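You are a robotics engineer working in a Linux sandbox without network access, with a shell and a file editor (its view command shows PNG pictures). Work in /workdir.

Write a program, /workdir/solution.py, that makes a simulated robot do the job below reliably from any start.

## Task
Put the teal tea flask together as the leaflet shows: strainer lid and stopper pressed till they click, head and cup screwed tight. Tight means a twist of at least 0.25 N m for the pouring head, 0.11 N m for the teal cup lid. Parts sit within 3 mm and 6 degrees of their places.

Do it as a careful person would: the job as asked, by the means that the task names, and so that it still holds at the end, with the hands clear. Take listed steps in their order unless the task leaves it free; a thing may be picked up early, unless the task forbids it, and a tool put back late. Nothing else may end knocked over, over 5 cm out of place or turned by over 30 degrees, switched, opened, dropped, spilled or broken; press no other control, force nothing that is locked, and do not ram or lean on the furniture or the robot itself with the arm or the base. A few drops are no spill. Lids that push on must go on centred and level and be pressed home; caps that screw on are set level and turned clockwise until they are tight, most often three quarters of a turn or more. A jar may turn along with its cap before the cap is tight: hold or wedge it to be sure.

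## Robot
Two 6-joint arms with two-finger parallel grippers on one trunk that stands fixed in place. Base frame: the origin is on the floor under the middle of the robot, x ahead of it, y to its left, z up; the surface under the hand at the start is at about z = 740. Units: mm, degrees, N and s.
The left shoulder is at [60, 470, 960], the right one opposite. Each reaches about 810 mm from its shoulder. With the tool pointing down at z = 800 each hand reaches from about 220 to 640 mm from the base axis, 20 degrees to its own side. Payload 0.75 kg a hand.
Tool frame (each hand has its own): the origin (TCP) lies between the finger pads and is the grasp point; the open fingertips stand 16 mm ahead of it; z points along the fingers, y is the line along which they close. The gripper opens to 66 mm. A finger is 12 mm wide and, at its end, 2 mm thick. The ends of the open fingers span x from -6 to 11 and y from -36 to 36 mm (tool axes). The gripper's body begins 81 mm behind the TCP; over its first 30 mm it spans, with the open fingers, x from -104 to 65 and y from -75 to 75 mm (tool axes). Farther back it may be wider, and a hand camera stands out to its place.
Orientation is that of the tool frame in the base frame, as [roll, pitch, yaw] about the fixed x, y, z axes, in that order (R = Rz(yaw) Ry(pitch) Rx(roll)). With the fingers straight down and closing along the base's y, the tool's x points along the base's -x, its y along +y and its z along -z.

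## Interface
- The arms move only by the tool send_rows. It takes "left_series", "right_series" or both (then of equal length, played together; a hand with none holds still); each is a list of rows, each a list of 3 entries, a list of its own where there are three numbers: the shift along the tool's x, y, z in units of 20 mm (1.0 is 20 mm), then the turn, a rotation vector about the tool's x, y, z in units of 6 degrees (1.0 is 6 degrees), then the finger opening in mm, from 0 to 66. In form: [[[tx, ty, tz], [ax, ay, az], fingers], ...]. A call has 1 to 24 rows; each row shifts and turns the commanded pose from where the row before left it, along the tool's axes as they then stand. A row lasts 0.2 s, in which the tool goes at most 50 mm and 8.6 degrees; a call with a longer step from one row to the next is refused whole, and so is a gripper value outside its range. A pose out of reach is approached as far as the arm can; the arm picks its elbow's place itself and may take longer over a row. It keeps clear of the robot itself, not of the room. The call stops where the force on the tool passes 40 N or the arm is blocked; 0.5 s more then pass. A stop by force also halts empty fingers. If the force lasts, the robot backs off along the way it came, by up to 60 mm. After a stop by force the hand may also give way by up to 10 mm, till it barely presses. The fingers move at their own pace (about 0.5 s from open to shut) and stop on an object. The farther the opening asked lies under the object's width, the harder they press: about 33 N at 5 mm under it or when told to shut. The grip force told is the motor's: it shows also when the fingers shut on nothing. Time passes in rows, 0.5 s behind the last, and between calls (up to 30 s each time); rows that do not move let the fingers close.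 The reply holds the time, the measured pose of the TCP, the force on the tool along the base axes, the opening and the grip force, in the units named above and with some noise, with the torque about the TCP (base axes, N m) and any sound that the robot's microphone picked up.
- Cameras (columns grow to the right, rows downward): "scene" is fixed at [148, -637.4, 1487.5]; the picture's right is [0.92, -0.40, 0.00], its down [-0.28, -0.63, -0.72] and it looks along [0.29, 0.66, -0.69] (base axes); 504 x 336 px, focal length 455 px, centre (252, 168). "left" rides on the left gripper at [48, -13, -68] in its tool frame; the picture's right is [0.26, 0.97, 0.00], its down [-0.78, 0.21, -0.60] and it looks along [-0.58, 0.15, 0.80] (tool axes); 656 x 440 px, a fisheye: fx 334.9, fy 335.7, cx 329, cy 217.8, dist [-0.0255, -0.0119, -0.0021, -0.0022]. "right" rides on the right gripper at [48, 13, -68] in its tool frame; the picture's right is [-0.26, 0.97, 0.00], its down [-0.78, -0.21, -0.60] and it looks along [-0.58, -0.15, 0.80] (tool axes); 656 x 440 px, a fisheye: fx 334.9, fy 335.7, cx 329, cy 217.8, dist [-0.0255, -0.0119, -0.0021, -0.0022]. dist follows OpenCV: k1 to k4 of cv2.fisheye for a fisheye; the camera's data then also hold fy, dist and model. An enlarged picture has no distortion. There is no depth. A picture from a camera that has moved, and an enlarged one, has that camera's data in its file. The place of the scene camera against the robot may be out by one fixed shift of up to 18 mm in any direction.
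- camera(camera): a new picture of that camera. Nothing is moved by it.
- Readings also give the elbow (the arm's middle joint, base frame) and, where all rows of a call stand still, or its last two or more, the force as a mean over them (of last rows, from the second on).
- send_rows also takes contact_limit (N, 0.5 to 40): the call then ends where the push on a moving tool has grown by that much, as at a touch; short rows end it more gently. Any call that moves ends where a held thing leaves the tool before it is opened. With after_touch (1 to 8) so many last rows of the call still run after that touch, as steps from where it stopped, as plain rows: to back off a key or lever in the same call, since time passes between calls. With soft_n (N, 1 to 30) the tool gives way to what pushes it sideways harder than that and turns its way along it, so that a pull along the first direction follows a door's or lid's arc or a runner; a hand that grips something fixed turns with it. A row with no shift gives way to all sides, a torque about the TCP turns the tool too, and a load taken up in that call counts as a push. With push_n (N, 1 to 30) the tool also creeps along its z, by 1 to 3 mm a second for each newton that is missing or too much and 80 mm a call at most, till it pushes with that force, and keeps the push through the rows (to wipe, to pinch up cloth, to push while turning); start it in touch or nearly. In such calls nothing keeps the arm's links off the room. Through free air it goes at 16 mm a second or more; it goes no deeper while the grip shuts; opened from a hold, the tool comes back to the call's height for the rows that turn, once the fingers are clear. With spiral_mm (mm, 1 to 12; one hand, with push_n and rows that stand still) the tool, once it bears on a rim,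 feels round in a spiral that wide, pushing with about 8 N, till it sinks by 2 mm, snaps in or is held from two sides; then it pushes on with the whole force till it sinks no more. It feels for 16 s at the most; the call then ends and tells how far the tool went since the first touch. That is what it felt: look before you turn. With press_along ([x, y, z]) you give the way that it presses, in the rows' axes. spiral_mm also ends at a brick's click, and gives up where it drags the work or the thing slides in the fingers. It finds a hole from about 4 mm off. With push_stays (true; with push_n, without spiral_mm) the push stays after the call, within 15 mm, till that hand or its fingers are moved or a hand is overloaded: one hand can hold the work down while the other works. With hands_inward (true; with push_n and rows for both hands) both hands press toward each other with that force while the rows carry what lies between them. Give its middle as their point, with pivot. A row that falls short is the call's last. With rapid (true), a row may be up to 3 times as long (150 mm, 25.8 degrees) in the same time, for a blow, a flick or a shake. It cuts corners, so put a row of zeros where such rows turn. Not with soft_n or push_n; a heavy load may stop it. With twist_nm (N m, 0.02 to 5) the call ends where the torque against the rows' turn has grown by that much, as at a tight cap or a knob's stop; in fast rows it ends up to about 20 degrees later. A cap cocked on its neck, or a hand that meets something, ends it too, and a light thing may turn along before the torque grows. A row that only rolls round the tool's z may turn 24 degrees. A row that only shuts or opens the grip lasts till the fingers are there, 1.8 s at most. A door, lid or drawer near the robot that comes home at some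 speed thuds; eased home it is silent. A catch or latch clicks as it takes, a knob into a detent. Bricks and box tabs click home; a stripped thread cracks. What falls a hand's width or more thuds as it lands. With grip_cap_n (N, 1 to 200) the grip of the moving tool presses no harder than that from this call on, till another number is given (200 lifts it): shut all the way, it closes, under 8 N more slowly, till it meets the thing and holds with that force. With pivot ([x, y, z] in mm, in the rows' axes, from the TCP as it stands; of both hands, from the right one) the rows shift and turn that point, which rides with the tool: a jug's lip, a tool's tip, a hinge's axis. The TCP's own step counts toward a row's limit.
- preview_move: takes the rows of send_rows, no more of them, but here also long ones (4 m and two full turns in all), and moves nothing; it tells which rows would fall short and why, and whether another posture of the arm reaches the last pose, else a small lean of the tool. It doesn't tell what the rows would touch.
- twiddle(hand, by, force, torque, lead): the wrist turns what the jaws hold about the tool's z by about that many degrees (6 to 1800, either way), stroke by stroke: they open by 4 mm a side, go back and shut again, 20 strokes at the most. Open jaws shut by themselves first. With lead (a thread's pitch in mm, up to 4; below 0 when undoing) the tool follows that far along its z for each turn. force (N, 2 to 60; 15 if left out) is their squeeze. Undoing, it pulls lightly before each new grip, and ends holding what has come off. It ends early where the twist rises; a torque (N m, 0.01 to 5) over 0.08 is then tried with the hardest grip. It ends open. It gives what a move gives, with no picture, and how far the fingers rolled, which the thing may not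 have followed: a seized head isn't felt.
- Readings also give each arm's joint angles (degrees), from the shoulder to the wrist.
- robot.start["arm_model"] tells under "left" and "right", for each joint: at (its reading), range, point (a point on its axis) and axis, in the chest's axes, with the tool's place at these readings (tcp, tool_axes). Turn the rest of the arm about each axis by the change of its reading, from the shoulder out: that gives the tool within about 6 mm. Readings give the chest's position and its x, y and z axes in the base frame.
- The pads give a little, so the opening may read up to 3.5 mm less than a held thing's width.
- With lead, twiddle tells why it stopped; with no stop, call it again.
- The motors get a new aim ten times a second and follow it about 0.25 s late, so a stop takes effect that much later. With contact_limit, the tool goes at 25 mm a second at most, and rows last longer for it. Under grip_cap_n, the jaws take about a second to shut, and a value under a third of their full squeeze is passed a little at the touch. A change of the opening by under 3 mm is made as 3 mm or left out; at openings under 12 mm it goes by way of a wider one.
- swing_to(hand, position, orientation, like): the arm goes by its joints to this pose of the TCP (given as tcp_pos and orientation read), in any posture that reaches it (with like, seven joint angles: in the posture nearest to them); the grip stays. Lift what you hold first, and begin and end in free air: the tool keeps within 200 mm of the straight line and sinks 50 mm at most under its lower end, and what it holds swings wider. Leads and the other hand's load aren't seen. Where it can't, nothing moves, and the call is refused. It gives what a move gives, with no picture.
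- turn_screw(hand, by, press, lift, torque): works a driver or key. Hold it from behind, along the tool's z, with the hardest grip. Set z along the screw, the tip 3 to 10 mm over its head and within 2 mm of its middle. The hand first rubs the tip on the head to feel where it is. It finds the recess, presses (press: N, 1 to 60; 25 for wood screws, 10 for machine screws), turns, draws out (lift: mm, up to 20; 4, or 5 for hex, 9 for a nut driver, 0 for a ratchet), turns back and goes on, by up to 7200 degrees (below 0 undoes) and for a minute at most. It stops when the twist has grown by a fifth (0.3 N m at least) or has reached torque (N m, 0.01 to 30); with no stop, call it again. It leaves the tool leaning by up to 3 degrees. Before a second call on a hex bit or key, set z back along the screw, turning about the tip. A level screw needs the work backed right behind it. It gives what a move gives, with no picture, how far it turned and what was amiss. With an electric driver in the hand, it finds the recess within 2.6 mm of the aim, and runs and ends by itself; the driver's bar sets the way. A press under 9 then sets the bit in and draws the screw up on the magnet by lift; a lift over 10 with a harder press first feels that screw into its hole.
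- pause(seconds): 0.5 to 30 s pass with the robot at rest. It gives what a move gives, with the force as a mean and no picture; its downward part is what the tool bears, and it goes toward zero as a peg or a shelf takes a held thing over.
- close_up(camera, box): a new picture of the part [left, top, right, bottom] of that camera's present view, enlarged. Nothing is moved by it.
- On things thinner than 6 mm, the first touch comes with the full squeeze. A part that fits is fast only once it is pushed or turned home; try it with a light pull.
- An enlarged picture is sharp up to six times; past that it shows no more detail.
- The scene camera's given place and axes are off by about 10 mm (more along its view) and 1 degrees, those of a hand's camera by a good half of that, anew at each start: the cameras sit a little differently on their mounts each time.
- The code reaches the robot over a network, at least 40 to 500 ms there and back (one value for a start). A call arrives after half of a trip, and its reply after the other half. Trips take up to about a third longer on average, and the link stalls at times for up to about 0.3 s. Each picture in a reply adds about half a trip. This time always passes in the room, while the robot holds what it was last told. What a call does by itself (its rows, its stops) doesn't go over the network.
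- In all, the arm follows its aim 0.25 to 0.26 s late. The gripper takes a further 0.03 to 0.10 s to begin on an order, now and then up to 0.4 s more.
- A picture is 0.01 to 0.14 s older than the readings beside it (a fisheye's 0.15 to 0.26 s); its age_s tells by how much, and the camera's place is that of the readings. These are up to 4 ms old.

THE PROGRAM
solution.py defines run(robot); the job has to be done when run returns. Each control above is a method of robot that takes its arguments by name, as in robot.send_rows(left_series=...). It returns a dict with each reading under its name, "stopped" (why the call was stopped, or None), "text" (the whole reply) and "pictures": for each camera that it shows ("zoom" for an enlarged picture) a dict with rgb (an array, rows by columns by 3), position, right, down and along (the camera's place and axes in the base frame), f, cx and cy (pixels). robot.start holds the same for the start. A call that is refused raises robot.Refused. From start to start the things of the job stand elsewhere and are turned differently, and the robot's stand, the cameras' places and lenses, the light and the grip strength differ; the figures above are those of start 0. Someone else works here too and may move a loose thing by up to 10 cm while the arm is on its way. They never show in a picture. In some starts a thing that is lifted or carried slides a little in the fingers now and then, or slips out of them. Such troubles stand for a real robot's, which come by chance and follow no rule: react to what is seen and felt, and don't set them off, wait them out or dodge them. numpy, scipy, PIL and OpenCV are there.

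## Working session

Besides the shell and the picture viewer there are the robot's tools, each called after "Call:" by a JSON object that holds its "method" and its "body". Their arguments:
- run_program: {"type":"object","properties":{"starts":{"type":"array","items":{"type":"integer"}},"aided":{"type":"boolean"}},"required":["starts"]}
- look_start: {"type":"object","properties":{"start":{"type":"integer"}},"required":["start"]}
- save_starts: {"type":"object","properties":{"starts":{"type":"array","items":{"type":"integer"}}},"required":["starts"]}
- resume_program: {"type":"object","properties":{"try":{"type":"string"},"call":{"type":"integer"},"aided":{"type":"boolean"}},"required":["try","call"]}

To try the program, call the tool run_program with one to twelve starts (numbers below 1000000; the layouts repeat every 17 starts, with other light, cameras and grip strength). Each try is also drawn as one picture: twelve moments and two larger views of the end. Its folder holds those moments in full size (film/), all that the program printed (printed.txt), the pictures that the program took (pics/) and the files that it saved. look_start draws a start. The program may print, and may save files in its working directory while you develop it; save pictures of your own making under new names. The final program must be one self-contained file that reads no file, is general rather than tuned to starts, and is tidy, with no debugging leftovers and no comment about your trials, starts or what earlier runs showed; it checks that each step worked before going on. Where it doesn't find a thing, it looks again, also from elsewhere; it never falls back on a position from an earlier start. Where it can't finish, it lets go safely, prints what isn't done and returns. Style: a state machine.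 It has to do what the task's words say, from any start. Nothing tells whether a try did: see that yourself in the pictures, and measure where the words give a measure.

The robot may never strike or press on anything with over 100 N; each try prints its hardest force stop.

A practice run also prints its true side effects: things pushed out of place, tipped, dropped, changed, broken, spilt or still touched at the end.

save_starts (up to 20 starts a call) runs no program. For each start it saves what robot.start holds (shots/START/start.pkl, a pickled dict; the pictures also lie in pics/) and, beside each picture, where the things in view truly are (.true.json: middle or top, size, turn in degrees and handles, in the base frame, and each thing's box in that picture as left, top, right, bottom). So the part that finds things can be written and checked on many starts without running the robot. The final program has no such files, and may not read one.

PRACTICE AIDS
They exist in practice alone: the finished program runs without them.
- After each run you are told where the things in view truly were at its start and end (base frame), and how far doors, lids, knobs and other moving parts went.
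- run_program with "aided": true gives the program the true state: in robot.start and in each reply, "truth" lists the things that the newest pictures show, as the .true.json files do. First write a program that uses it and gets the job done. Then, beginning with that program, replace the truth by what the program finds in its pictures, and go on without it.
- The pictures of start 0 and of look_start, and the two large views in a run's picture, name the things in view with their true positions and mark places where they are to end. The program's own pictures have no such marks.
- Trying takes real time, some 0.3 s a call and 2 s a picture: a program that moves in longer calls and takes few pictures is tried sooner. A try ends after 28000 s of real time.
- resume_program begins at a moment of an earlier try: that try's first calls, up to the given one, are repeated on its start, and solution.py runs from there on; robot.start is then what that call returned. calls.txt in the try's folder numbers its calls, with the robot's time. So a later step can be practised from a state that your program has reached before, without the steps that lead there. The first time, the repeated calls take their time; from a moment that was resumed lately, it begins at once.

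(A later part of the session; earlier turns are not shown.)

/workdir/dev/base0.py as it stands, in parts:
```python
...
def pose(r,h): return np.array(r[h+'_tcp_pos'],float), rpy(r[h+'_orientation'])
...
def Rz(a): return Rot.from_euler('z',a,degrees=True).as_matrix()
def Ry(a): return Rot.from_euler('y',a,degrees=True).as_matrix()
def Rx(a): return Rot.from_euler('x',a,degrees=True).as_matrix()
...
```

View /tmp/a.png

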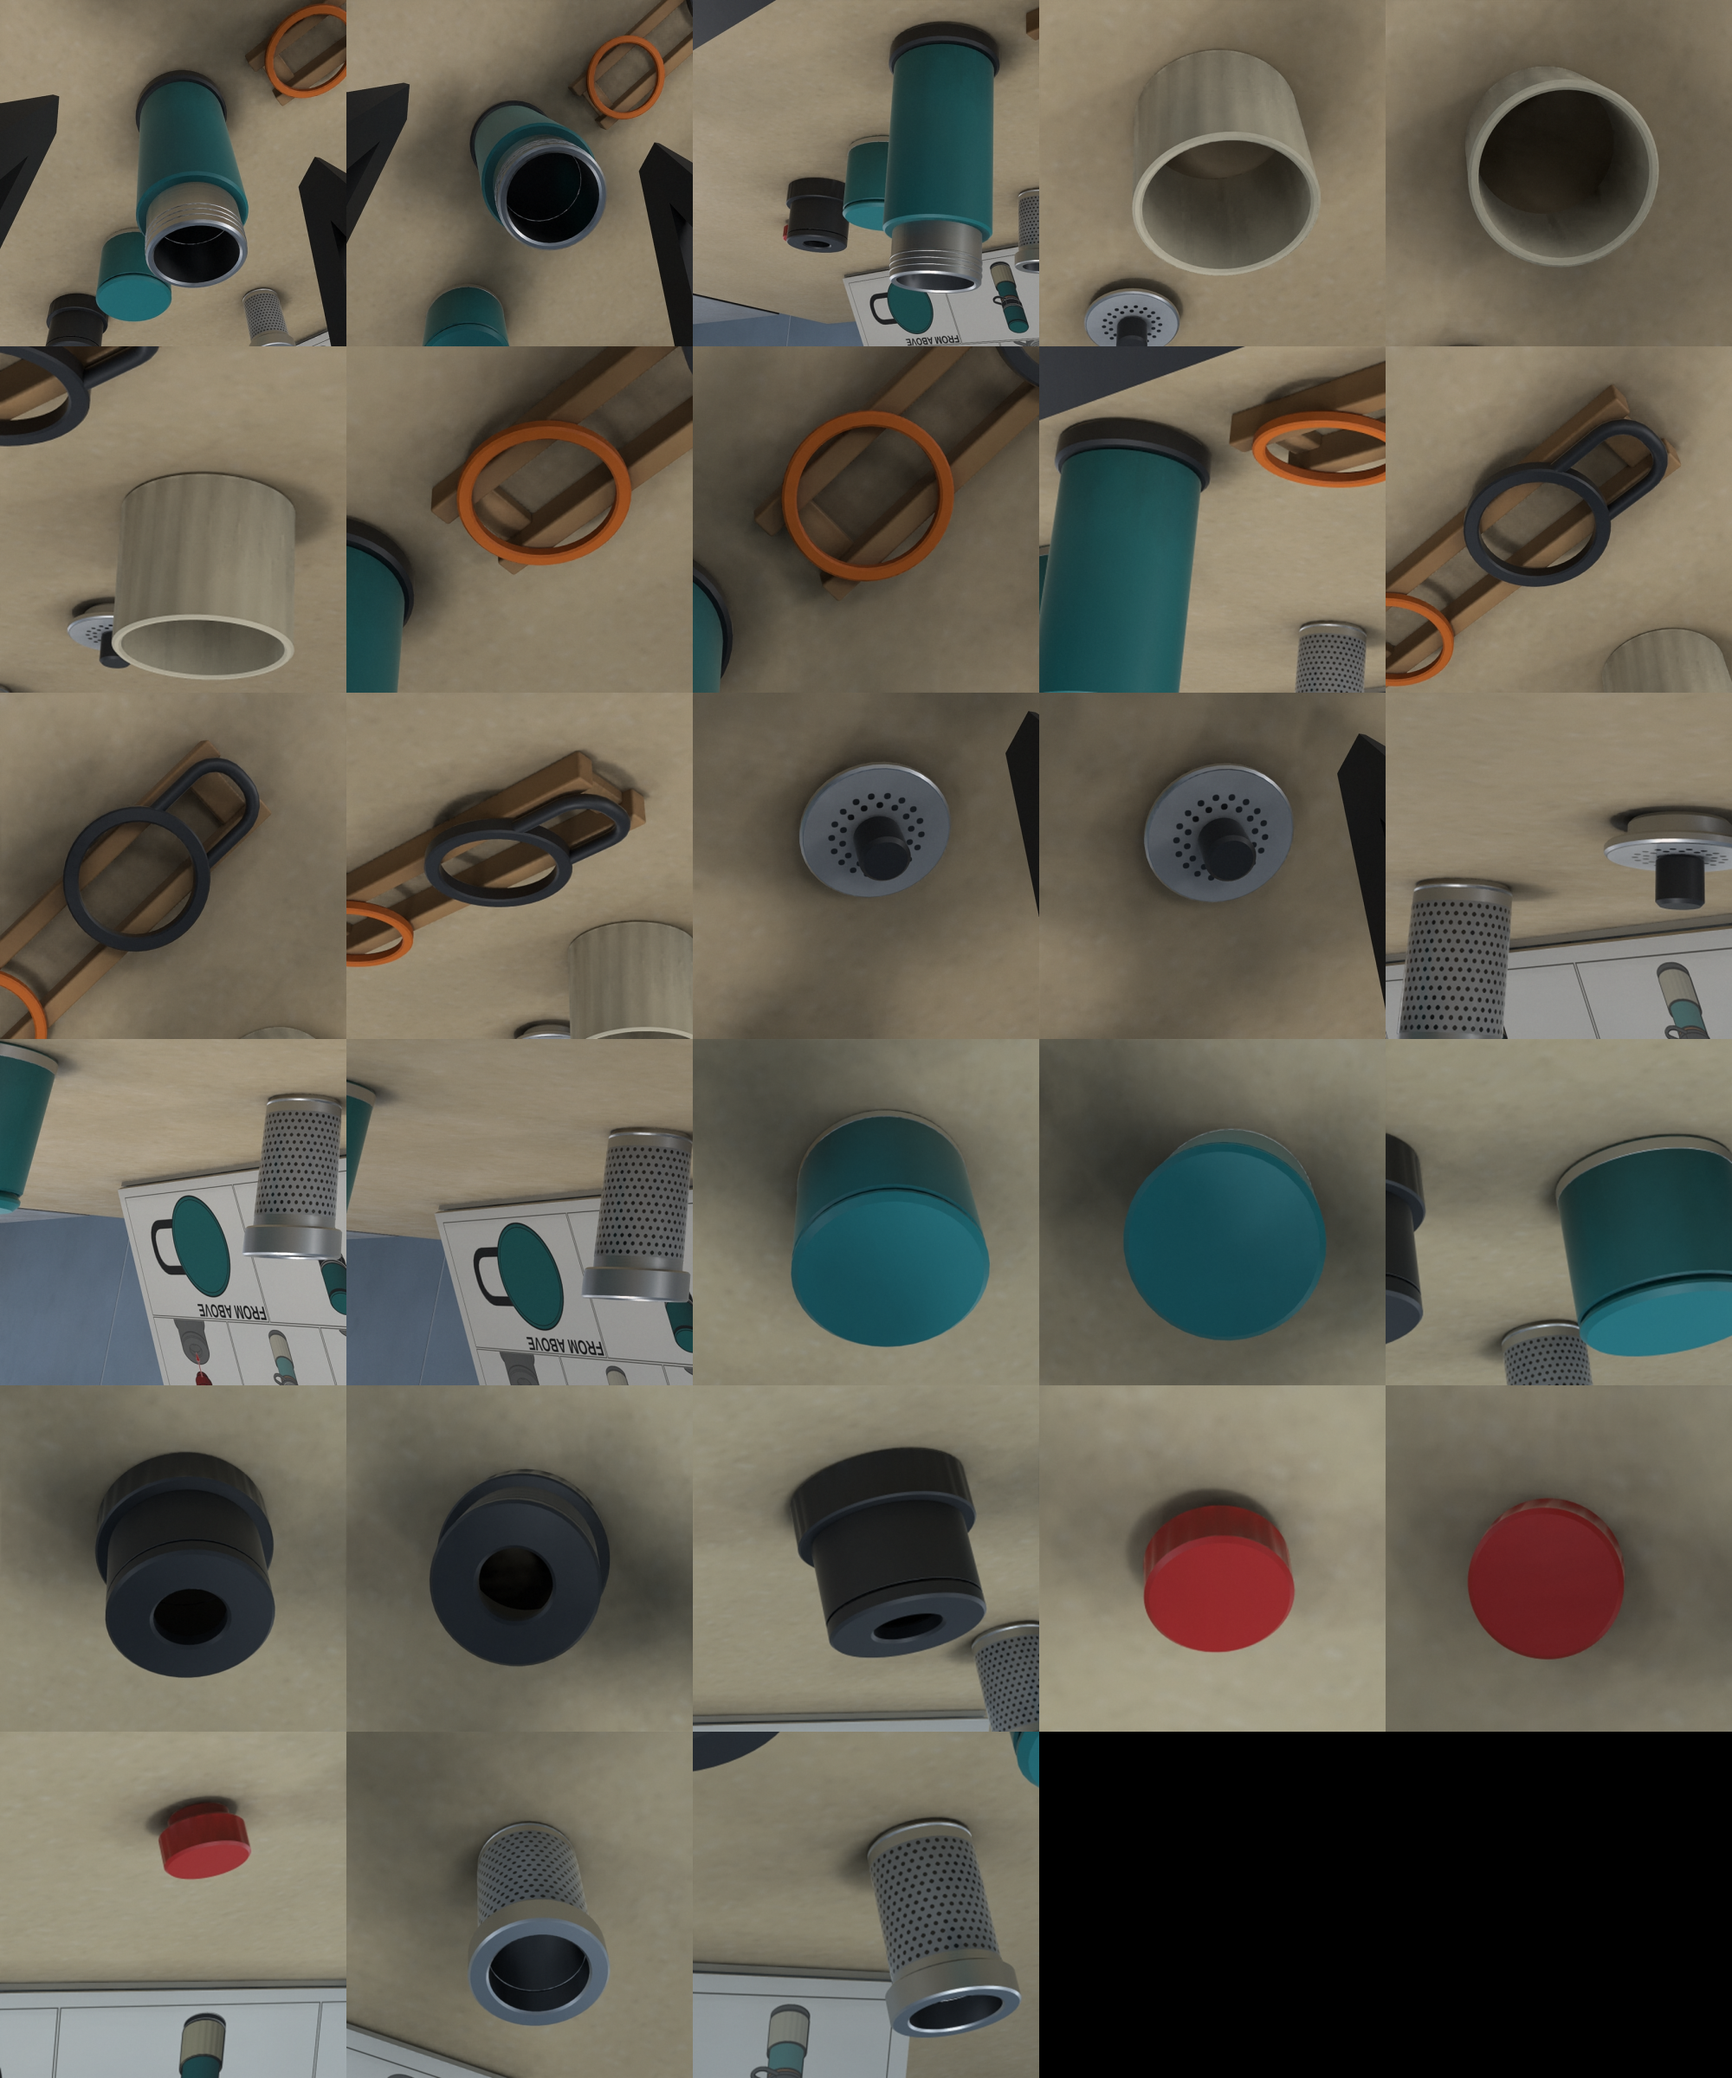

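```bash
cd /workdir
cat > /tmp/k.py <<'EOF'
import pickle,numpy as np,sys
sys.path.insert(0,'dev')
from base0 import *
from scipy.optimize import least_squares
log=pickle.load(open('runs/004_start0/log.pkl','rb'))
rs=[r for n,h,r,z in log]+[pickle.load(open(f'shots/{s}/start.pkl','rb')) for s in range(17)]
def fk(q,h,par):
    a,b,c,d,o=par
    s=1 if h=='right' else -1
    R=Rz(s*q[0]); p=np.array([60,-470*s,960.])
    R=R@Ry(q[1]); p=p+R@[a,0,b]
    R=R@Ry(q[3]-o); p=p+R@[c,0,0]
    R=R@Rx(-s*-q[4]*SG[0][h])@Ry(q[5]); p=p+R@[d,0,0]
    R=R@Rx(q[6]*SG[1][h])@np.array([[0,0,1],[0,1,0],[-1,0,0.]])
    return p,R
SG=[{'left':1,'right':1},{'left':-1,'right':1}]
import itertools
for h in('left','right'):
  for s0,s1 in itertools.product((1,-1),(1,-1)):
    SG[0][h]=s0;SG[1][h]=s1
    def res(par):
        o=[]
        for r in rs:
            p,R=fk(r[h+'_joint angles'],h,par); pm,Rm=pose(r,h)
            o+=list(p-pm)+list(np.degrees(Rot.from_matrix(R@Rm.T).as_rotvec())*5)
        return np.array(o)
    f=least_squares(res,[60,300,300,200,90])
    print(h,s0,s1,f.x.round(2),np.abs(f.fun).max().round(2),f.fun.std().round(2))
for s in range(17):
    st=pickle.load(open(f'shots/{s}/start.pkl','rb'))
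    o=[]
    for h in('left','right'):
        q=st['pictures'][h];p,R=pose(st,h)
        o.append((q['rgb'].shape,q['f'],q['fy'],q['cx'],q['cy'],q['dist'],(R.T@(q['position']-p)).round(1).tolist(),(R.T@q['along']).round(3).tolist(),(R.T@q['right']).round(3).tolist()))
    print(s,o[0],o[1][1],o[1][6:],st['pictures']['scene']['f'])
EOF
python3 /tmp/k.py
```

```text
left 1 1 [ 48.12 299.12 290.86 220.99  94.19] 797.94 158.64
left 1 -1 [ 59.6  299.93 299.91 199.84  90.01] 0.74 0.26
left -1 1 [ 61.96 274.99 303.09 167.76  89.17] 615.83 133.15
left -1 -1 [ 61.86 274.99 303.01 167.99  89.21] 664.02 72.98
right 1 1 [ 59.65 299.99 299.81 199.88  90.03] 0.72 0.24
right 1 -1 [ 60.96 300.11 301.24 196.45  89.32] 604.82 147.89
right -1 1 [ 60.09 281.81 300.62 176.8   89.43] 266.11 38.27
right -1 -1 [ 60.19 281.82 300.76 176.47  89.36] 899.0 150.8
0 ((440, 656, 3), 334.9, 335.7, 329.0, 217.8, array([-0.0255, -0.0119, -0.0021, -0.0022]), [47.1, -13.0, -67.3], [-0.577, 0.151, 0.802], [0.257, 0.966, 0.003]) 334.9 ([47.7, 12.7, -67.2], [-0.578, -0.155, 0.802], [-0.256, 0.967, 0.002]) 454.7
1 ((440, 656, 3), 334.9, 335.7, 329.0, 217.8, array([-0.0255, -0.0119, -0.0021, -0.0022]), [47.8, -13.5, -67.3], [-0.576, 0.152, 0.803], [0.257, 0.966, 0.001]) 334.9 ([47.6, 12.8, -67.3], [-0.576, -0.154, 0.803], [-0.256, 0.967, 0.001]) 461.6
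2 ((440, 656, 3), 334.9, 335.7, 329.0, 217.8, array([-0.0255, -0.0119, -0.0021, -0.0022]), [47.0, -12.1, -67.1], [-0.577, 0.155, 0.802], [0.258, 0.966, -0.001]) 334.9 ([47.6, 12.1, -67.3], [-0.577, -0.152, 0.803], [-0.255, 0.967, 0.0]) 410.7
3 ((440, 656, 3), 334.9, 335.7, 329.0, 217.8, array([-0.0255, -0.0119, -0.0021, -0.0022]), [48.1, -12.9, -67.3], [-0.577, 0.155, 0.802], [0.257, 0.966, -0.001]) 334.9 ([47.2, 12.6, -67.5], [-0.576, -0.151, 0.803], [-0.255, 0.967, -0.001]) 448.4
4 ((440, 656, 3), 334.9, 335.7, 329.0, 217.8, array([-0.0255, -0.0119, -0.0021, -0.0022]), [46.5, -12.4, -67.2], [-0.576, 0.154, 0.803], [0.257, 0.966, -0.0]) 334.9 ([47.8, 12.4, -67.2], [-0.577, -0.152, 0.803], [-0.256, 0.967, -0.001]) 389.2
5 ((440, 656, 3), 334.9, 335.7, 329.0, 217.8, array([-0.0255, -0.0119, -0.0021, -0.0022]), [47.5, -13.2, -67.2], [-0.577, 0.153, 0.803], [0.256, 0.967, -0.0]) 334.9 ([47.8, 12.8, -67.3], [-0.576, -0.152, 0.803], [-0.257, 0.966, -0.001]) 461.6
6 ((440, 656, 3), 334.9, 335.7, 329.0, 217.8, array([-0.0255, -0.0119, -0.0021, -0.0022]), [47.9, -11.8, -67.4], [-0.577, 0.153, 0.802], [0.256, 0.967, -0.0]) 334.9 ([47.6, 12.6, -67.5], [-0.576, -0.153, 0.803], [-0.257, 0.967, -0.0]) 461.6
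7 ((440, 656, 3), 334.9, 335.7, 329.0, 217.8, array([-0.0255, -0.0119, -0.0021, -0.0022]), [48.1, -11.8, -67.2], [-0.576, 0.154, 0.803], [0.256, 0.967, -0.001]) 334.9 ([47.0, 12.3, -67.5], [-0.576, -0.153, 0.803], [-0.255, 0.967, 0.001]) 356.9
8 ((440, 656, 3), 334.9, 335.7, 329.0, 217.8, array([-0.0255, -0.0119, -0.0021, -0.0022]), [47.6, -12.0, -67.6], [-0.577, 0.153, 0.802], [0.257, 0.967, 0.0]) 334.9 ([47.0, 12.7, -67.7], [-0.577, -0.153, 0.802], [-0.256, 0.967, 0.001]) 461.6
9 ((440, 656, 3), 334.9, 335.7, 329.0, 217.8, array([-0.0255, -0.0119, -0.0021, -0.0022]), [48.2, -12.8, -67.3], [-0.576, 0.153, 0.803], [0.257, 0.966, -0.001]) 334.9 ([47.3, 12.9, -67.3], [-0.577, -0.152, 0.803], [-0.256, 0.967, -0.001]) 461.6
10 ((440, 656, 3), 334.9, 335.7, 329.0, 217.8, array([-0.0255, -0.0119, -0.0021, -0.0022]), [47.7, -13.3, -67.2], [-0.576, 0.153, 0.803], [0.257, 0.966, 0.0]) 334.9 ([47.8, 13.1, -67.2], [-0.576, -0.153, 0.803], [-0.254, 0.967, 0.002]) 350.6
11 ((440, 656, 3), 334.9, 335.7, 329.0, 217.8, array([-0.0255, -0.0119, -0.0021, -0.0022]), [47.1, -12.8, -67.7], [-0.577, 0.154, 0.802], [0.256, 0.967, -0.001]) 334.9 ([47.6, 12.4, -67.0], [-0.578, -0.152, 0.802], [-0.255, 0.967, -0.001]) 371.6
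12 ((440, 656, 3), 334.9, 335.7, 329.0, 217.8, array([-0.0255, -0.0119, -0.0021, -0.0022]), [47.8, -12.2, -67.3], [-0.577, 0.154, 0.802], [0.258, 0.966, -0.001]) 334.9 ([47.3, 12.2, -67.2], [-0.578, -0.152, 0.802], [-0.254, 0.967, 0.001]) 417.8
13 ((440, 656, 3), 334.9, 335.7, 329.0, 217.8, array([-0.0255, -0.0119, -0.0021, -0.0022]), [47.4, -11.9, -67.1], [-0.578, 0.153, 0.801], [0.255, 0.967, 0.0]) 334.9 ([47.9, 12.4, -67.2], [-0.578, -0.152, 0.802], [-0.256, 0.967, -0.001]) 461.6
14 ((440, 656, 3), 334.9, 335.7, 329.0, 217.8, array([-0.0255, -0.0119, -0.0021, -0.0022]), [47.4, -11.7, -67.2], [-0.577, 0.152, 0.802], [0.255, 0.967, -0.0]) 334.9 ([47.6, 12.5, -67.3], [-0.577, -0.153, 0.802], [-0.256, 0.967, 0.0]) 461.6
15 ((440, 656, 3), 334.9, 335.7, 329.0, 217.8, array([-0.0255, -0.0119, -0.0021, -0.0022]), [46.9, -12.3, -67.2], [-0.578, 0.154, 0.802], [0.256, 0.967, -0.0]) 334.9 ([47.9, 12.3, -67.3], [-0.578, -0.152, 0.802], [-0.255, 0.967, -0.001]) 461.6
16 ((440, 656, 3), 334.9, 335.7, 329.0, 217.8, array([-0.0255, -0.0119, -0.0021, -0.0022]), [46.8, -12.3, -66.9], [-0.576, 0.153, 0.803], [0.258, 0.966, 0.001]) 334.9 ([47.7, 12.3, -67.2], [-0.577, -0.151, 0.803], [-0.254, 0.967, -0.0]) 461.6
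```

```bash
cd /workdir
cat > dev/kin.py <<'EOF'
import numpy as np, pickle, time
from scipy.spatial.transform import Rotation as Rot
def rpy(o): return Rot.from_euler('xyz', o, degrees=True).as_matrix()
def pose(r,h): return np.array(r[h+'_tcp_pos'],float), rpy(r[h+'_orientation'])
DOWN=np.diag([-1.,1,-1])
def Rz(a): c,s=np.cos(np.radians(a)),np.sin(np.radians(a)); return np.array([[c,-s,0],[s,c,0],[0,0,1]])
def Ry(a): c,s=np.cos(np.radians(a)),np.sin(np.radians(a)); return np.array([[c,0,s],[0,1,0],[-s,0,c]])
def Rx(a): c,s=np.cos(np.radians(a)),np.sin(np.radians(a)); return np.array([[1,0,0],[0,c,-s],[0,s,c]])
SH={'left':np.array([60,470,960.]),'right':np.array([60,-470,960.])}
FL=np.array([[0,0,1],[0,1,0],[-1,0,0.]])
def fk(h,q,full=False):
    P=[SH[h],SH[h]];R=Rz(q[0]);A=[R[:,2],R[:,1]]
    R=R@Ry(q[1]); p=SH[h]+R@[60,0,300];P.append(p);A.append(R[:,1])
    R=R@Ry(q[2]-90); p=p+R@[300,0,0];P+=[p,p,p];A.append(R[:,0])
    R=R@Rx(q[3]);A.append(R[:,1]);R=R@Ry(q[4]);A.append(R[:,0]); p=p+R@[200,0,0]
    R=R@Rx(q[5])@FL
    if full: return p,R,np.array([np.r_[np.cross(a,p-c),a] for a,c in zip(A,P)]).T
    return p,R
def ik(h,p,R,near=None):
    w=p-200*R[:,2]-SH[h]; q0=np.degrees(np.arctan2(w[1],w[0])); r=np.hypot(w[0],w[1]); D=np.hypot(r,w[2])
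    L1=np.hypot(60,300)
    c=(L1**2+D*D-300**2)/(2*L1*D)
    if abs(c)>1: return None
    up=np.arctan2(w[2],r)+np.arccos(c)
    e=L1*np.array([np.cos(up),np.sin(up)])
    q1=np.degrees(np.arctan2(300,60)-up); q2=90-q1-np.degrees(np.arctan2(w[2]-e[1],r-e[0]))
    M=(Rz(q0)@Ry(q1+q2-90)).T@R@FL.T
    b=np.degrees(np.arccos(np.clip(M[0,0],-1,1))); a=np.degrees(np.arctan2(M[1,0],-M[2,0])); c=np.degrees(np.arctan2(M[0,1],M[0,2]))
    w180=lambda x:(x+180)%360-180
    S=[np.array([q0,q1,q2,a,b,c]),np.array([q0,q1,q2,w180(a+180),-b,w180(c+180)])]
    n=0 if near is None else near[3]
    return min(S,key=lambda s:abs(s[3]-n))
def joints(r,h):
    j=np.array(r[h+'_joint angles'])[[0,1,3,4,5,6]]
    return j*([1,1,1,1,1,1] if h=='right' else [-1,1,1,-1,1,-1])
def like(h,q):
    q=q*([1,1,1,1,1,1] if h=='right' else [-1,1,1,-1,1,-1]); return [float(x) for x in np.insert(q,2,0)]
def rows(p0,R0,p1,R1,g,step=40,astep=8,n=None):
    rv=Rot.from_matrix(R0.T@R1).as_rotvec()
    if n is None: n=max(1,int(np.ceil(max(np.linalg.norm(p1-p0)/step,np.degrees(np.linalg.norm(rv))/astep))))
    out=[];R=R0
    for i in range(n):
        out.append([list(map(float,R.T@(p1-p0)/n/20)),list(map(float,np.degrees(rv)/n/6)),float(g)])
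        R=R@Rot.from_rotvec(rv/n).as_matrix()
    return out
LOG=[]
class A:
    def __init__(s,robot,h):
        s.robot=robot;s.h=h;s.p,s.R=pose(robot.start,h);s.g=robot.start[h+'_gripper_width'];s.r=robot.start;s.quiet=False
    def go(s,p,R=None,g=None,hold=0,**kw):
        p=np.array(p,float)
        R=s.R if R is None else R
        if g is not None: s.g=g
        rk={k:kw.pop(k) for k in ('step','astep','n') if k in kw}
        rr=rows(s.p,s.R,p,R,s.g,**rk)+[[[0,0,0],[0,0,0],float(s.g)]]*hold
        for i in range(0,len(rr),24):
            s.r=s.robot.send_rows(**{s.h+'_series':rr[i:i+24]},**kw)
        s.p,s.R=p,R
        s.show()
        return s.r
    def swing(s,p,R,q=None):
        p=np.array(p,float)
        if q is None: q=ik(s.h,p,R)
        s.r=s.robot.swing_to(hand=s.h,position=p.tolist(),orientation=Rot.from_matrix(R).as_euler('xyz',degrees=True).tolist(),like=like(s.h,q))
        s.p,s.R=p,R; s.show(); return s.r
    def show(s):
        pm,Rm=pose(s.r,s.h)
        LOG.append(('move',s.h,s.p,s.R,{k:v for k,v in s.r.items() if k!='pictures'}))
        if not s.quiet: print(s.h[0],s.r['t'],'c',s.p.round(1),'e',(pm-s.p).round(1),np.degrees(Rot.from_matrix(Rm@s.R.T).as_rotvec()).round(1),'F',s.r[s.h+'_contact_force'],'w',s.r[s.h+'_gripper_width'],s.r['stopped'] or '')
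CAM={'left':np.array([47.5,-12.5,-67.3]),'right':np.array([47.5,12.5,-67.3])}
def proj(pic,P):
    d=np.atleast_2d(P)-pic['position']
    x,y,z=d@pic['right'],d@pic['down'],d@pic['along']
    if 'dist' in pic and pic.get('model')=='fisheye':
        r=np.hypot(x,y)+1e-9; th=np.arctan2(r,z); k=pic['dist']
        td=th*(1+k[0]*th**2+k[1]*th**4+k[2]*th**6+k[3]*th**8)
        return np.c_[pic['cx']+pic['f']*td*x/r,pic['cy']+pic['fy']*td*y/r]
    return np.c_[pic['cx']+pic['f']*x/z,pic['cy']+pic['f']*y/z]
def campic(a):
    p,R=pose(a.r,a.h); s=a.robot.start; p0,R0=pose(s,a.h); q=dict(s['pictures'][a.h]); M=R@R0.T
    q['position']=p+M@(q['position']-p0)
    for k in('right','down','along'): q[k]=M@q[k]
    return q
def zoom(a,P,rad,tag=''):
    q=campic(a); u=proj(q,P)[0]; h=335*rad/np.linalg.norm(P-q['position'])
    box=[int(max(0,u[0]-h)),int(max(0,u[1]-h)),int(min(656,u[0]+h)),int(min(440,u[1]+h))]
    r=a.robot.close_up(camera=a.h,box=box);z=r['pictures']['zoom']
    LOG.append(('zoom',a.h,tag,z,{k:v for k,v in a.r.items() if k!='pictures'},box,r.get('truth')));return z
def snap(a,tag=''):
    r=a.robot.camera(camera=a.h);z=r['pictures'][a.h]
    LOG.append(('pic',a.h,tag,z,{k:v for k,v in a.r.items() if k!='pictures'},None,r.get('truth')));return z
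def lookpose(h,P,dist,pitch,az):
    R=Rz(az)@Ry(-pitch)@DOWN
    al=R@np.array([-.58,.15 if h=='left' else -.15,.80])
    return np.array(P)-dist*al-R@CAM[h],R
def save(): pickle.dump(LOG,open('log.pkl','wb'))
EOF
cat dev/kin.py > solution.py; cat >> solution.py <<'EOF'
def run(robot):
    L=A(robot,'left'); Rr=A(robot,'right')
    Rr.swing([330,-300,1000],Rz(30)@DOWN)
    L.swing([330,300,1000],Rz(-30)@DOWN)
    for a,az in((L,-60),(Rr,60)):
        a.swing([320,0,930],Rz(az)@DOWN); a.quiet=True
        q0=ik(a.h,a.p,a.R)
        for j in range(6):
            for dq in (2,2.3,1.7,1.1,.5,-.1,-2,-1.4,-.8,0):
                q=q0.copy();q[j]+=dq*(1 if j<3 else 2); a.go(*fk(a.h,q),hold=2)
        a.quiet=False
        a.swing([330,SH[a.h][1]*.7,1000],Rz(az/2)@DOWN)
    save()
EOF
```

```text
(no output)
```

Call:
{"method": "run_program", "body": {"starts": [0,3,5]}}

```text
start 0: the program ran to its end; ended at 201 s after 126 calls; force stops 0; side effects: none; picture: runs/005_start0/film.png
truly, at the start (base frame, mm): teal flask body middle [337.0, 57.0, 802.0], turned -6.0 degrees; grip sleeve middle [463.0, 205.0, 765.0], turned 173.0 degrees; orange seal middle [350.0, 140.0, 754.0], turned -88.0 degrees; carry ring middle [347.0, 240.0, 755.0], turned 92.0 degrees; leaf basket middle [549.0, -13.0, 770.0], turned 101.0 degrees; strainer lid middle [515.0, 114.0, 750.0], turned -171.0 degrees; pouring head middle [443.0, -157.0, 764.0], turned 158.0 degrees; red stopper middle [493.0, -246.0, 749.0], turned -60.0 degrees; teal cup lid middle [417.0, -57.0, 765.0], turned 156.0 degrees; ring rest middle [348.0, 195.0, 746.0], turned -88.0 degrees
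truly, at the end (base frame, mm): teal flask body middle [337.0, 57.0, 802.0], turned -6.0 degrees; grip sleeve middle [463.0, 205.0, 765.0], turned 173.0 degrees; orange seal middle [350.0, 140.0, 754.0], turned -88.0 degrees; carry ring middle [347.0, 240.0, 755.0], turned 92.0 degrees; leaf basket middle [549.0, -13.0, 770.0], turned 101.0 degrees; strainer lid middle [515.0, 114.0, 750.0], turned -171.0 degrees; pouring head middle [443.0, -157.0, 764.0], turned 158.0 degrees; red stopper middle [493.0, -246.0, 749.0], turned -60.0 degrees; teal cup lid middle [417.0, -57.0, 765.0], turned 156.0 degrees; ring rest middle [348.0, 195.0, 746.0], turned -88.0 degrees
r 1.7 c [ 330. -300. 1000.] e [ 0.1  1.2 -8.5] [-1.1  1.5 -0.2] F [4.8, 3.9, 1.2] w 66.0 
l 3.5 c [ 330.  300. 1000.] e [-0.2 -1.7 -8.4] [1.1 1.7 0.3] F [4.1, -3.0, 2.3] w 66.0 
l 5.7 c [320.   0. 930.] e [-0.2  3.7 -7.4] [1.  0.7 0.3] F [-5.4, 10.0, -2.4] w 66.0 
l 102.0 c [ 330.  329. 1000.] e [ 0.4 -2.4 -8. ] [ 0.9  1.5 -0.2] F [5.7, -4.0, 1.8] w 66.0 
r 104.2 c [320.   0. 930.] e [ 0.1 -3.3 -7.2] [-0.7  0.5 -0.1] F [-5.6, -9.7, -1.5] w 66.0 
r 200.5 c [ 330. -329. 1000.] e [ 0.9  1.2 -8.1] [-1.   1.7  0.1] F [4.6, 3.2, 1.9] w 66.0

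start 3: the program ran to its end; ended at 175 s after 126 calls; force stops 0; side effects: none; picture: runs/005_start3/film.png
truly, at the start (base frame, mm): teal flask body middle [503.0, -98.0, 802.0], turned 137.0 degrees; grip sleeve middle [306.0, 143.0, 765.0], turned 79.0 degrees; orange seal middle [505.0, 257.0, 754.0], turned -72.0 degrees; carry ring middle [474.0, 352.0, 755.0], turned 108.0 degrees; leaf basket middle [378.0, -97.0, 770.0], turned 15.0 degrees; strainer lid middle [424.0, 143.0, 750.0], turned 48.0 degrees; pouring head middle [470.0, 34.0, 764.0], turned 165.0 degrees; red stopper middle [382.0, -12.0, 749.0], turned 107.0 degrees; teal cup lid middle [405.0, -174.0, 765.0], turned -23.0 degrees; ring rest middle [488.0, 310.0, 746.0], turned -72.0 degrees; leaflet middle [737.0, 8.0, 873.0], turned -86.0 degrees
truly, at the end (base frame, mm): teal flask body middle [503.0, -98.0, 802.0], turned 137.0 degrees; grip sleeve middle [306.0, 143.0, 765.0], turned 79.0 degrees; orange seal middle [505.0, 257.0, 754.0], turned -72.0 degrees; carry ring middle [474.0, 352.0, 755.0], turned 108.0 degrees; leaf basket middle [378.0, -97.0, 770.0], turned 15.0 degrees; strainer lid middle [424.0, 143.0, 750.0], turned 48.0 degrees; pouring head middle [470.0, 34.0, 764.0], turned 165.0 degrees; red stopper middle [382.0, -12.0, 749.0], turned 107.0 degrees; teal cup lid middle [405.0, -174.0, 765.0], turned -23.0 degrees; ring rest middle [488.0, 310.0, 746.0], turned -72.0 degrees
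r 1.4 c [ 330. -300. 1000.] e [ 1.3  2.1 -8.6] [-1.1  1.5 -0.1] F [5.4, 4.0, 1.0] w 65.9 
l 3.0 c [ 330.  300. 1000.] e [ 0.9 -1.8 -8.6] [1.  1.7 0. ] F [5.5, -3.9, 1.5] w 65.9 
l 5.0 c [320.   0. 930.] e [-0.5  3.6 -7.1] [0.9 0.3 0.2] F [-5.8, 10.2, -2.2] w 65.9 
l 88.8 c [ 330.  329. 1000.] e [ 0.6 -1.9 -8.3] [ 0.8  1.6 -0.2] F [6.0, -3.7, 2.1] w 65.9 
r 90.8 c [320.   0. 930.] e [-0.8 -3.1 -7.9] [-1.1  0.4 -0.1] F [-6.8, -10.8, -1.9] w 65.9 
r 174.4 c [ 330. -329. 1000.] e [ 1.   1.2 -8.4] [-0.9  1.4  0.4] F [5.9, 3.1, 1.5] w 65.9

start 5: the program ran to its end; ended at 162 s after 126 calls; force stops 0; side effects: none; picture: runs/005_start5/film.png
truly, at the start (base frame, mm): teal flask body middle [528.0, -294.0, 802.0], turned 85.0 degrees; grip sleeve middle [431.0, -78.0, 765.0], turned 158.0 degrees; orange seal middle [339.0, 118.0, 754.0], turned -81.0 degrees; carry ring middle [323.0, 217.0, 755.0], turned 99.0 degrees; leaf basket middle [566.0, -179.0, 770.0], turned -111.0 degrees; strainer lid middle [591.0, 164.0, 750.0], turned -112.0 degrees; pouring head middle [443.0, 76.0, 764.0], turned 31.0 degrees; red stopper middle [446.0, -270.0, 749.0], turned -58.0 degrees; teal cup lid middle [313.0, -236.0, 765.0], turned 22.0 degrees; ring rest middle [330.0, 173.0, 746.0], turned -81.0 degrees
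truly, at the end (base frame, mm): teal flask body middle [528.0, -294.0, 802.0], turned 85.0 degrees; grip sleeve middle [431.0, -78.0, 765.0], turned 158.0 degrees; orange seal middle [339.0, 118.0, 754.0], turned -81.0 degrees; carry ring middle [323.0, 217.0, 755.0], turned 99.0 degrees; leaf basket middle [566.0, -179.0, 770.0], turned -111.0 degrees; strainer lid middle [591.0, 164.0, 750.0], turned -112.0 degrees; pouring head middle [443.0, 76.0, 764.0], turned 31.0 degrees; red stopper middle [446.0, -270.0, 749.0], turned -58.0 degrees; teal cup lid middle [313.0, -236.0, 765.0], turned 22.0 degrees; ring rest middle [330.0, 173.0, 746.0], turned -81.0 degrees
r 1.4 c [ 330. -300. 1000.] e [ 1.2 -0.3 -8.3] [-0.9  1.4 -0.8] F [6.3, 3.1, 0.5] w 66.0 
l 3.3 c [ 330.  300. 1000.] e [ 0.8 -1.  -8.9] [1.2 1.6 0.2] F [4.7, -3.2, 2.0] w 66.0 
l 5.2 c [320.   0. 930.] e [-0.5  3.1 -7.4] [0.8 0.4 0.2] F [-4.8, 8.8, -2.4] w 66.0 
l 82.5 c [ 330.  329. 1000.] e [-0.1 -1.4 -7.3] [ 0.9  1.3 -0.1] F [5.0, -2.5, 1.3] w 66.0 
r 84.4 c [320.   0. 930.] e [-0.6 -3.5 -7.5] [-1.   0.6 -0.3] F [-4.1, -10.1, -2.1] w 66.0 
r 161.7 c [ 330. -329. 1000.] e [ 1.2  1.7 -7.9] [-0.8  1.3  0.2] F [5.2, 3.9, 0.5] w 66.0
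```

```bash
cd /workdir; cat > /tmp/k.py <<'EOF'
import pickle,numpy as np,sys
sys.path.insert(0,'dev')
from kin import *
np.set_printoptions(suppress=True,precision=2,linewidth=200)
for s in (0,3,5):
    log=pickle.load(open(f'runs/005_start{s}/log.pkl','rb'))
    for h,i0 in (('left',3),('right',65)):
        q0=ik(h,log[i0-1][2],log[i0-1][3])
        print(s,h,q0)
        for j in range(6):
            o=[];t=[]
            for e in log[i0+10*j:i0+10*j+10]:
                qc=ik(h,e[2],e[3]);qm=ik(h,*pose(e[4],h))
                J=fk(h,qm,True)[2]
                tau=J.T@np.r_[np.array(e[4][h+'_mean force'])/1000,e[4][h+'_torque']]
                o.append((qm-qc)[j]);t.append(tau[j])
            print('  ',j,np.array(o),np.array(t), 'K %.2f'%np.polyfit(o,t,1)[0])
EOF
python3 /tmp/k.py
```

```text
0 left [-61.05  39.75  54.52   0.    85.74  -1.05]
   0 [-0.18 -0.19  0.13  0.07  0.08  0.03  0.18 -0.29 -0.22 -0.17] [-0.03 -0.18 -0.12  0.14  0.19  0.05 -0.07 -0.23 -0.3  -0.16] K 0.61
   1 [0.15 0.62 1.21 1.78 2.38 2.89 2.76 2.15 1.47 0.72] [-0.57  0.59  0.85  0.01  1.47  0.89 -0.01  0.08  0.61 -0.56] K 0.33
   2 [-0.1  -0.25  0.41  0.66  0.54  0.3   1.12  0.36  0.03 -0.41] [-0.78 -0.95  1.71  1.84  1.67  1.49  2.34  1.34 -1.29 -1.04] K 2.82
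   3 [-0.3  -0.4   0.09  0.19  0.29  0.18  0.16 -0.23 -0.03 -0.12] [-0.05 -0.09  0.06  0.02  0.07  0.13  0.09 -0.01 -0.02 -0.09] K 0.27
   4 [-0.77 -0.25  0.04  0.14  0.5  -0.    0.04 -0.05 -0.23 -0.23] [-0.7   0.2   0.13 -0.05  0.86 -0.16  0.12  0.7   0.61 -0.22] K 0.94
   5 [-0.58 -0.49  0.48  0.29  0.08  0.61  0.11 -0.32 -0.1  -0.29] [ 0.02 -0.04  0.03 -0.02  0.02  0.02  0.02 -0.02 -0.02 -0.01] K 0.03
0 right [61.05 39.75 54.52  0.   85.74  1.05]
   0 [-0.2  -0.2   0.11  0.    0.08  0.08  0.02 -0.25 -0.23 -0.23] [-0.03 -0.2   0.04  0.06 -0.04  0.09 -0.03 -0.21 -0.03  0.  ] K 0.41
   1 [0.22 0.57 1.16 1.8  2.34 2.46 2.81 2.16 1.58 0.82] [-0.29  0.62 -0.07  1.07  0.81  0.59  1.25  0.45  0.37  0.11] K 0.41
   2 [-0.13  0.12  0.11  0.52  0.51  0.69  0.5   0.4   0.15  0.31] [-0.97 -1.37  2.42  0.86  0.41  2.36  2.45 -1.33 -0.37 -0.93] K 3.11
   3 [-0.06 -0.26  0.14 -0.07  0.13  0.03  0.21 -0.09 -0.39 -0.38] [-0.09 -0.06 -0.08  0.04  0.04 -0.01  0.   -0.05 -0.02 -0.04] K 0.05
   4 [-0.24  0.1   0.38  0.03 -0.11  0.28  0.61  0.18 -0.17 -0.13] [ 1.    1.26  0.9   0.88 -0.31  0.57  1.27  1.04 -0.01  0.65] K 0.98
   5 [-0.32 -0.13  0.19  0.39  0.06 -0.02  0.17 -0.24 -0.15 -0.42] [-0.01 -0.01 -0.03  0.    0.03  0.01 -0.01 -0.04 -0.03 -0.02] K 0.03
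3 left [-61.05  39.75  54.52   0.    85.74  -1.05]
   0 [-0.08 -0.17  0.1   0.08 -0.05 -0.06  0.11 -0.11 -0.13 -0.17] [-0.05 -0.03  0.04 -0.05  0.09 -0.04  0.21 -0.08 -0.21 -0.13] K 0.70
   1 [-0.15  0.11  0.7   1.32  1.9   2.35  3.12  2.45  1.77  0.94] [-0.62  0.04 -1.09 -0.42  1.28  0.08  1.87  0.69  0.1  -0.41] K 0.65
   2 [-0.54 -0.69 -0.08  0.09  0.49  0.22  1.46  1.2   0.56  0.35] [-1.4  -1.75  0.1   2.77  2.65  1.46  2.45 -0.04 -0.   -2.08] K 1.28
   3 [-0.2  -0.2   0.09 -0.01 -0.02 -0.03  0.36 -0.24 -0.04 -0.13] [-0.03 -0.06 -0.04  0.07 -0.08  0.02  0.03  0.01  0.02  0.03] K 0.06
   4 [-0.41 -0.42  0.47  0.24 -0.11 -0.25 -0.11 -0.47 -0.32 -0.67] [ 0.08  0.58  1.33 -0.48 -1.06 -0.26 -0.42 -1.06 -0.47 -0.13] K 0.76
   5 [-0.31 -0.12  0.05  0.47  0.26  0.27  0.05 -0.41 -0.42 -0.24] [-0.06 -0.02  0.01 -0.    0.03  0.04  0.02 -0.    0.01 -0.04] K 0.05
3 right [61.05 39.75 54.52  0.   85.74  1.05]
   0 [-0.32 -0.39 -0.01  0.12  0.14  0.1   0.25 -0.17 -0.23  0.08] [ 0.02 -0.05  0.32  0.12 -0.03  0.04  0.21 -0.32 -0.09 -0.23] K 0.32
   1 [0.51 0.16 0.9  1.52 2.11 2.59 3.   2.32 1.76 0.89] [-0.78 -0.93  0.44  0.96  0.46  0.99  1.52  0.47 -0.84 -0.16] K 0.69
   2 [ 0.56  0.18  0.72  0.75 -0.02  0.12  0.89  0.35 -0.01  0.52] [-1.94 -0.15  2.75  1.96  2.98  2.94  1.71  0.41 -0.9  -1.98] K 0.12
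   3 [-0.15 -0.05 -0.05  0.04  0.03  0.12  0.21 -0.29 -0.29 -0.28] [ 0.01  0.02  0.05  0.07  0.04  0.04  0.02  0.02 -0.11  0.04] K 0.13
   4 [ 0.02  0.08  0.4   0.74  0.32  0.37  0.61 -0.36 -0.6  -0.56] [ 1.23  1.73  1.07  1.31  0.99 -0.47  0.55 -0.91 -1.19 -0.17] K 1.35
   5 [-0.32 -0.14  0.26  0.21  0.1   0.26  0.15 -0.11 -0.09 -0.32] [-0.   -0.01  0.03  0.01  0.03  0.01 -0.02 -0.   -0.01 -0.  ] K 0.03
5 left [-61.05  39.75  54.52   0.    85.74  -1.05]
   0 [-0.04 -0.21  0.18  0.04  0.13  0.23  0.16 -0.08 -0.13  0.03] [ 0.02  0.02  0.23 -0.04  0.06 -0.16  0.16 -0.05  0.06  0.05] K 0.11
   1 [0.54 0.27 0.91 1.46 2.11 2.67 2.98 2.28 1.74 0.94] [-0.59 -1.1   1.14  1.23  0.41 -0.22  0.76  1.02  0.08 -1.06] K 0.47
   2 [-0.32  0.26 -0.14  0.52  0.44  0.43  0.35 -0.12 -0.19  0.37] [-1.05 -1.5   1.85  1.88  2.24  1.18  2.08  0.92 -1.48 -1.31] K 2.03
   3 [-0.1  -0.2   0.09  0.09  0.19  0.18  0.16 -0.04  0.07 -0.13] [-0.09 -0.1   0.06  0.06  0.05  0.01 -0.06 -0.03 -0.09 -0.03] K 0.29
   4 [-0.29 -0.33  0.67  0.3   0.41  0.2   0.02  0.11  0.11 -0.25] [ 0.05 -0.05  1.56 -0.06  0.19 -0.49 -0.46  0.71  0.5  -0.16] K 1.07
   5 [-0.17 -0.25  0.02  0.33  0.01  0.22 -0.03 -0.43 -0.26 -0.45] [-0.02 -0.06  0.01  0.01  0.    0.02 -0.03  0.01 -0.03 -0.04] K 0.06
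5 right [61.05 39.75 54.52  0.   85.74  1.05]
   0 [-0.1  -0.27  0.21  0.31  0.23  0.16  0.22 -0.16 -0.07 -0.1 ] [-0.02 -0.19  0.21  0.05  0.06  0.19  0.2   0.01 -0.03 -0.17] K 0.55
   1 [0.65 0.33 0.98 1.57 2.11 2.65 2.63 2.01 1.44 0.66] [ 1.19 -0.25  0.92 -0.73  1.12  0.93  0.46 -0.51  0.98  0.23] K 0.08
   2 [-0.23  0.04  0.56  0.73  0.34  0.52  0.66  0.39  0.05 -0.12] [-1.31 -1.35  1.81  2.86  1.61  2.01  2.54 -1.66 -1.29 -1.47] K 4.87
   3 [-0.37 -0.36  0.13  0.13  0.12  0.22  0.2  -0.3  -0.19 -0.18] [ 0.03 -0.01  0.12 -0.05 -0.04  0.03 -0.02 -0.07 -0.    0.02] K 0.03
   4 [-0.31 -0.05  0.63  0.11 -0.4   0.3   0.18 -0.42 -0.8  -0.62] [-0.03  0.22  1.06  0.25 -0.61  1.53  0.92 -0.05 -0.72 -0.61] K 1.56
   5 [ 0.02 -0.12  0.41  0.19  0.12  0.49  0.33 -0.07 -0.27 -0.35] [-0.04 -0.01 -0.    0.01  0.01  0.01 -0.   -0.01 -0.   -0.01] K 0.02
```

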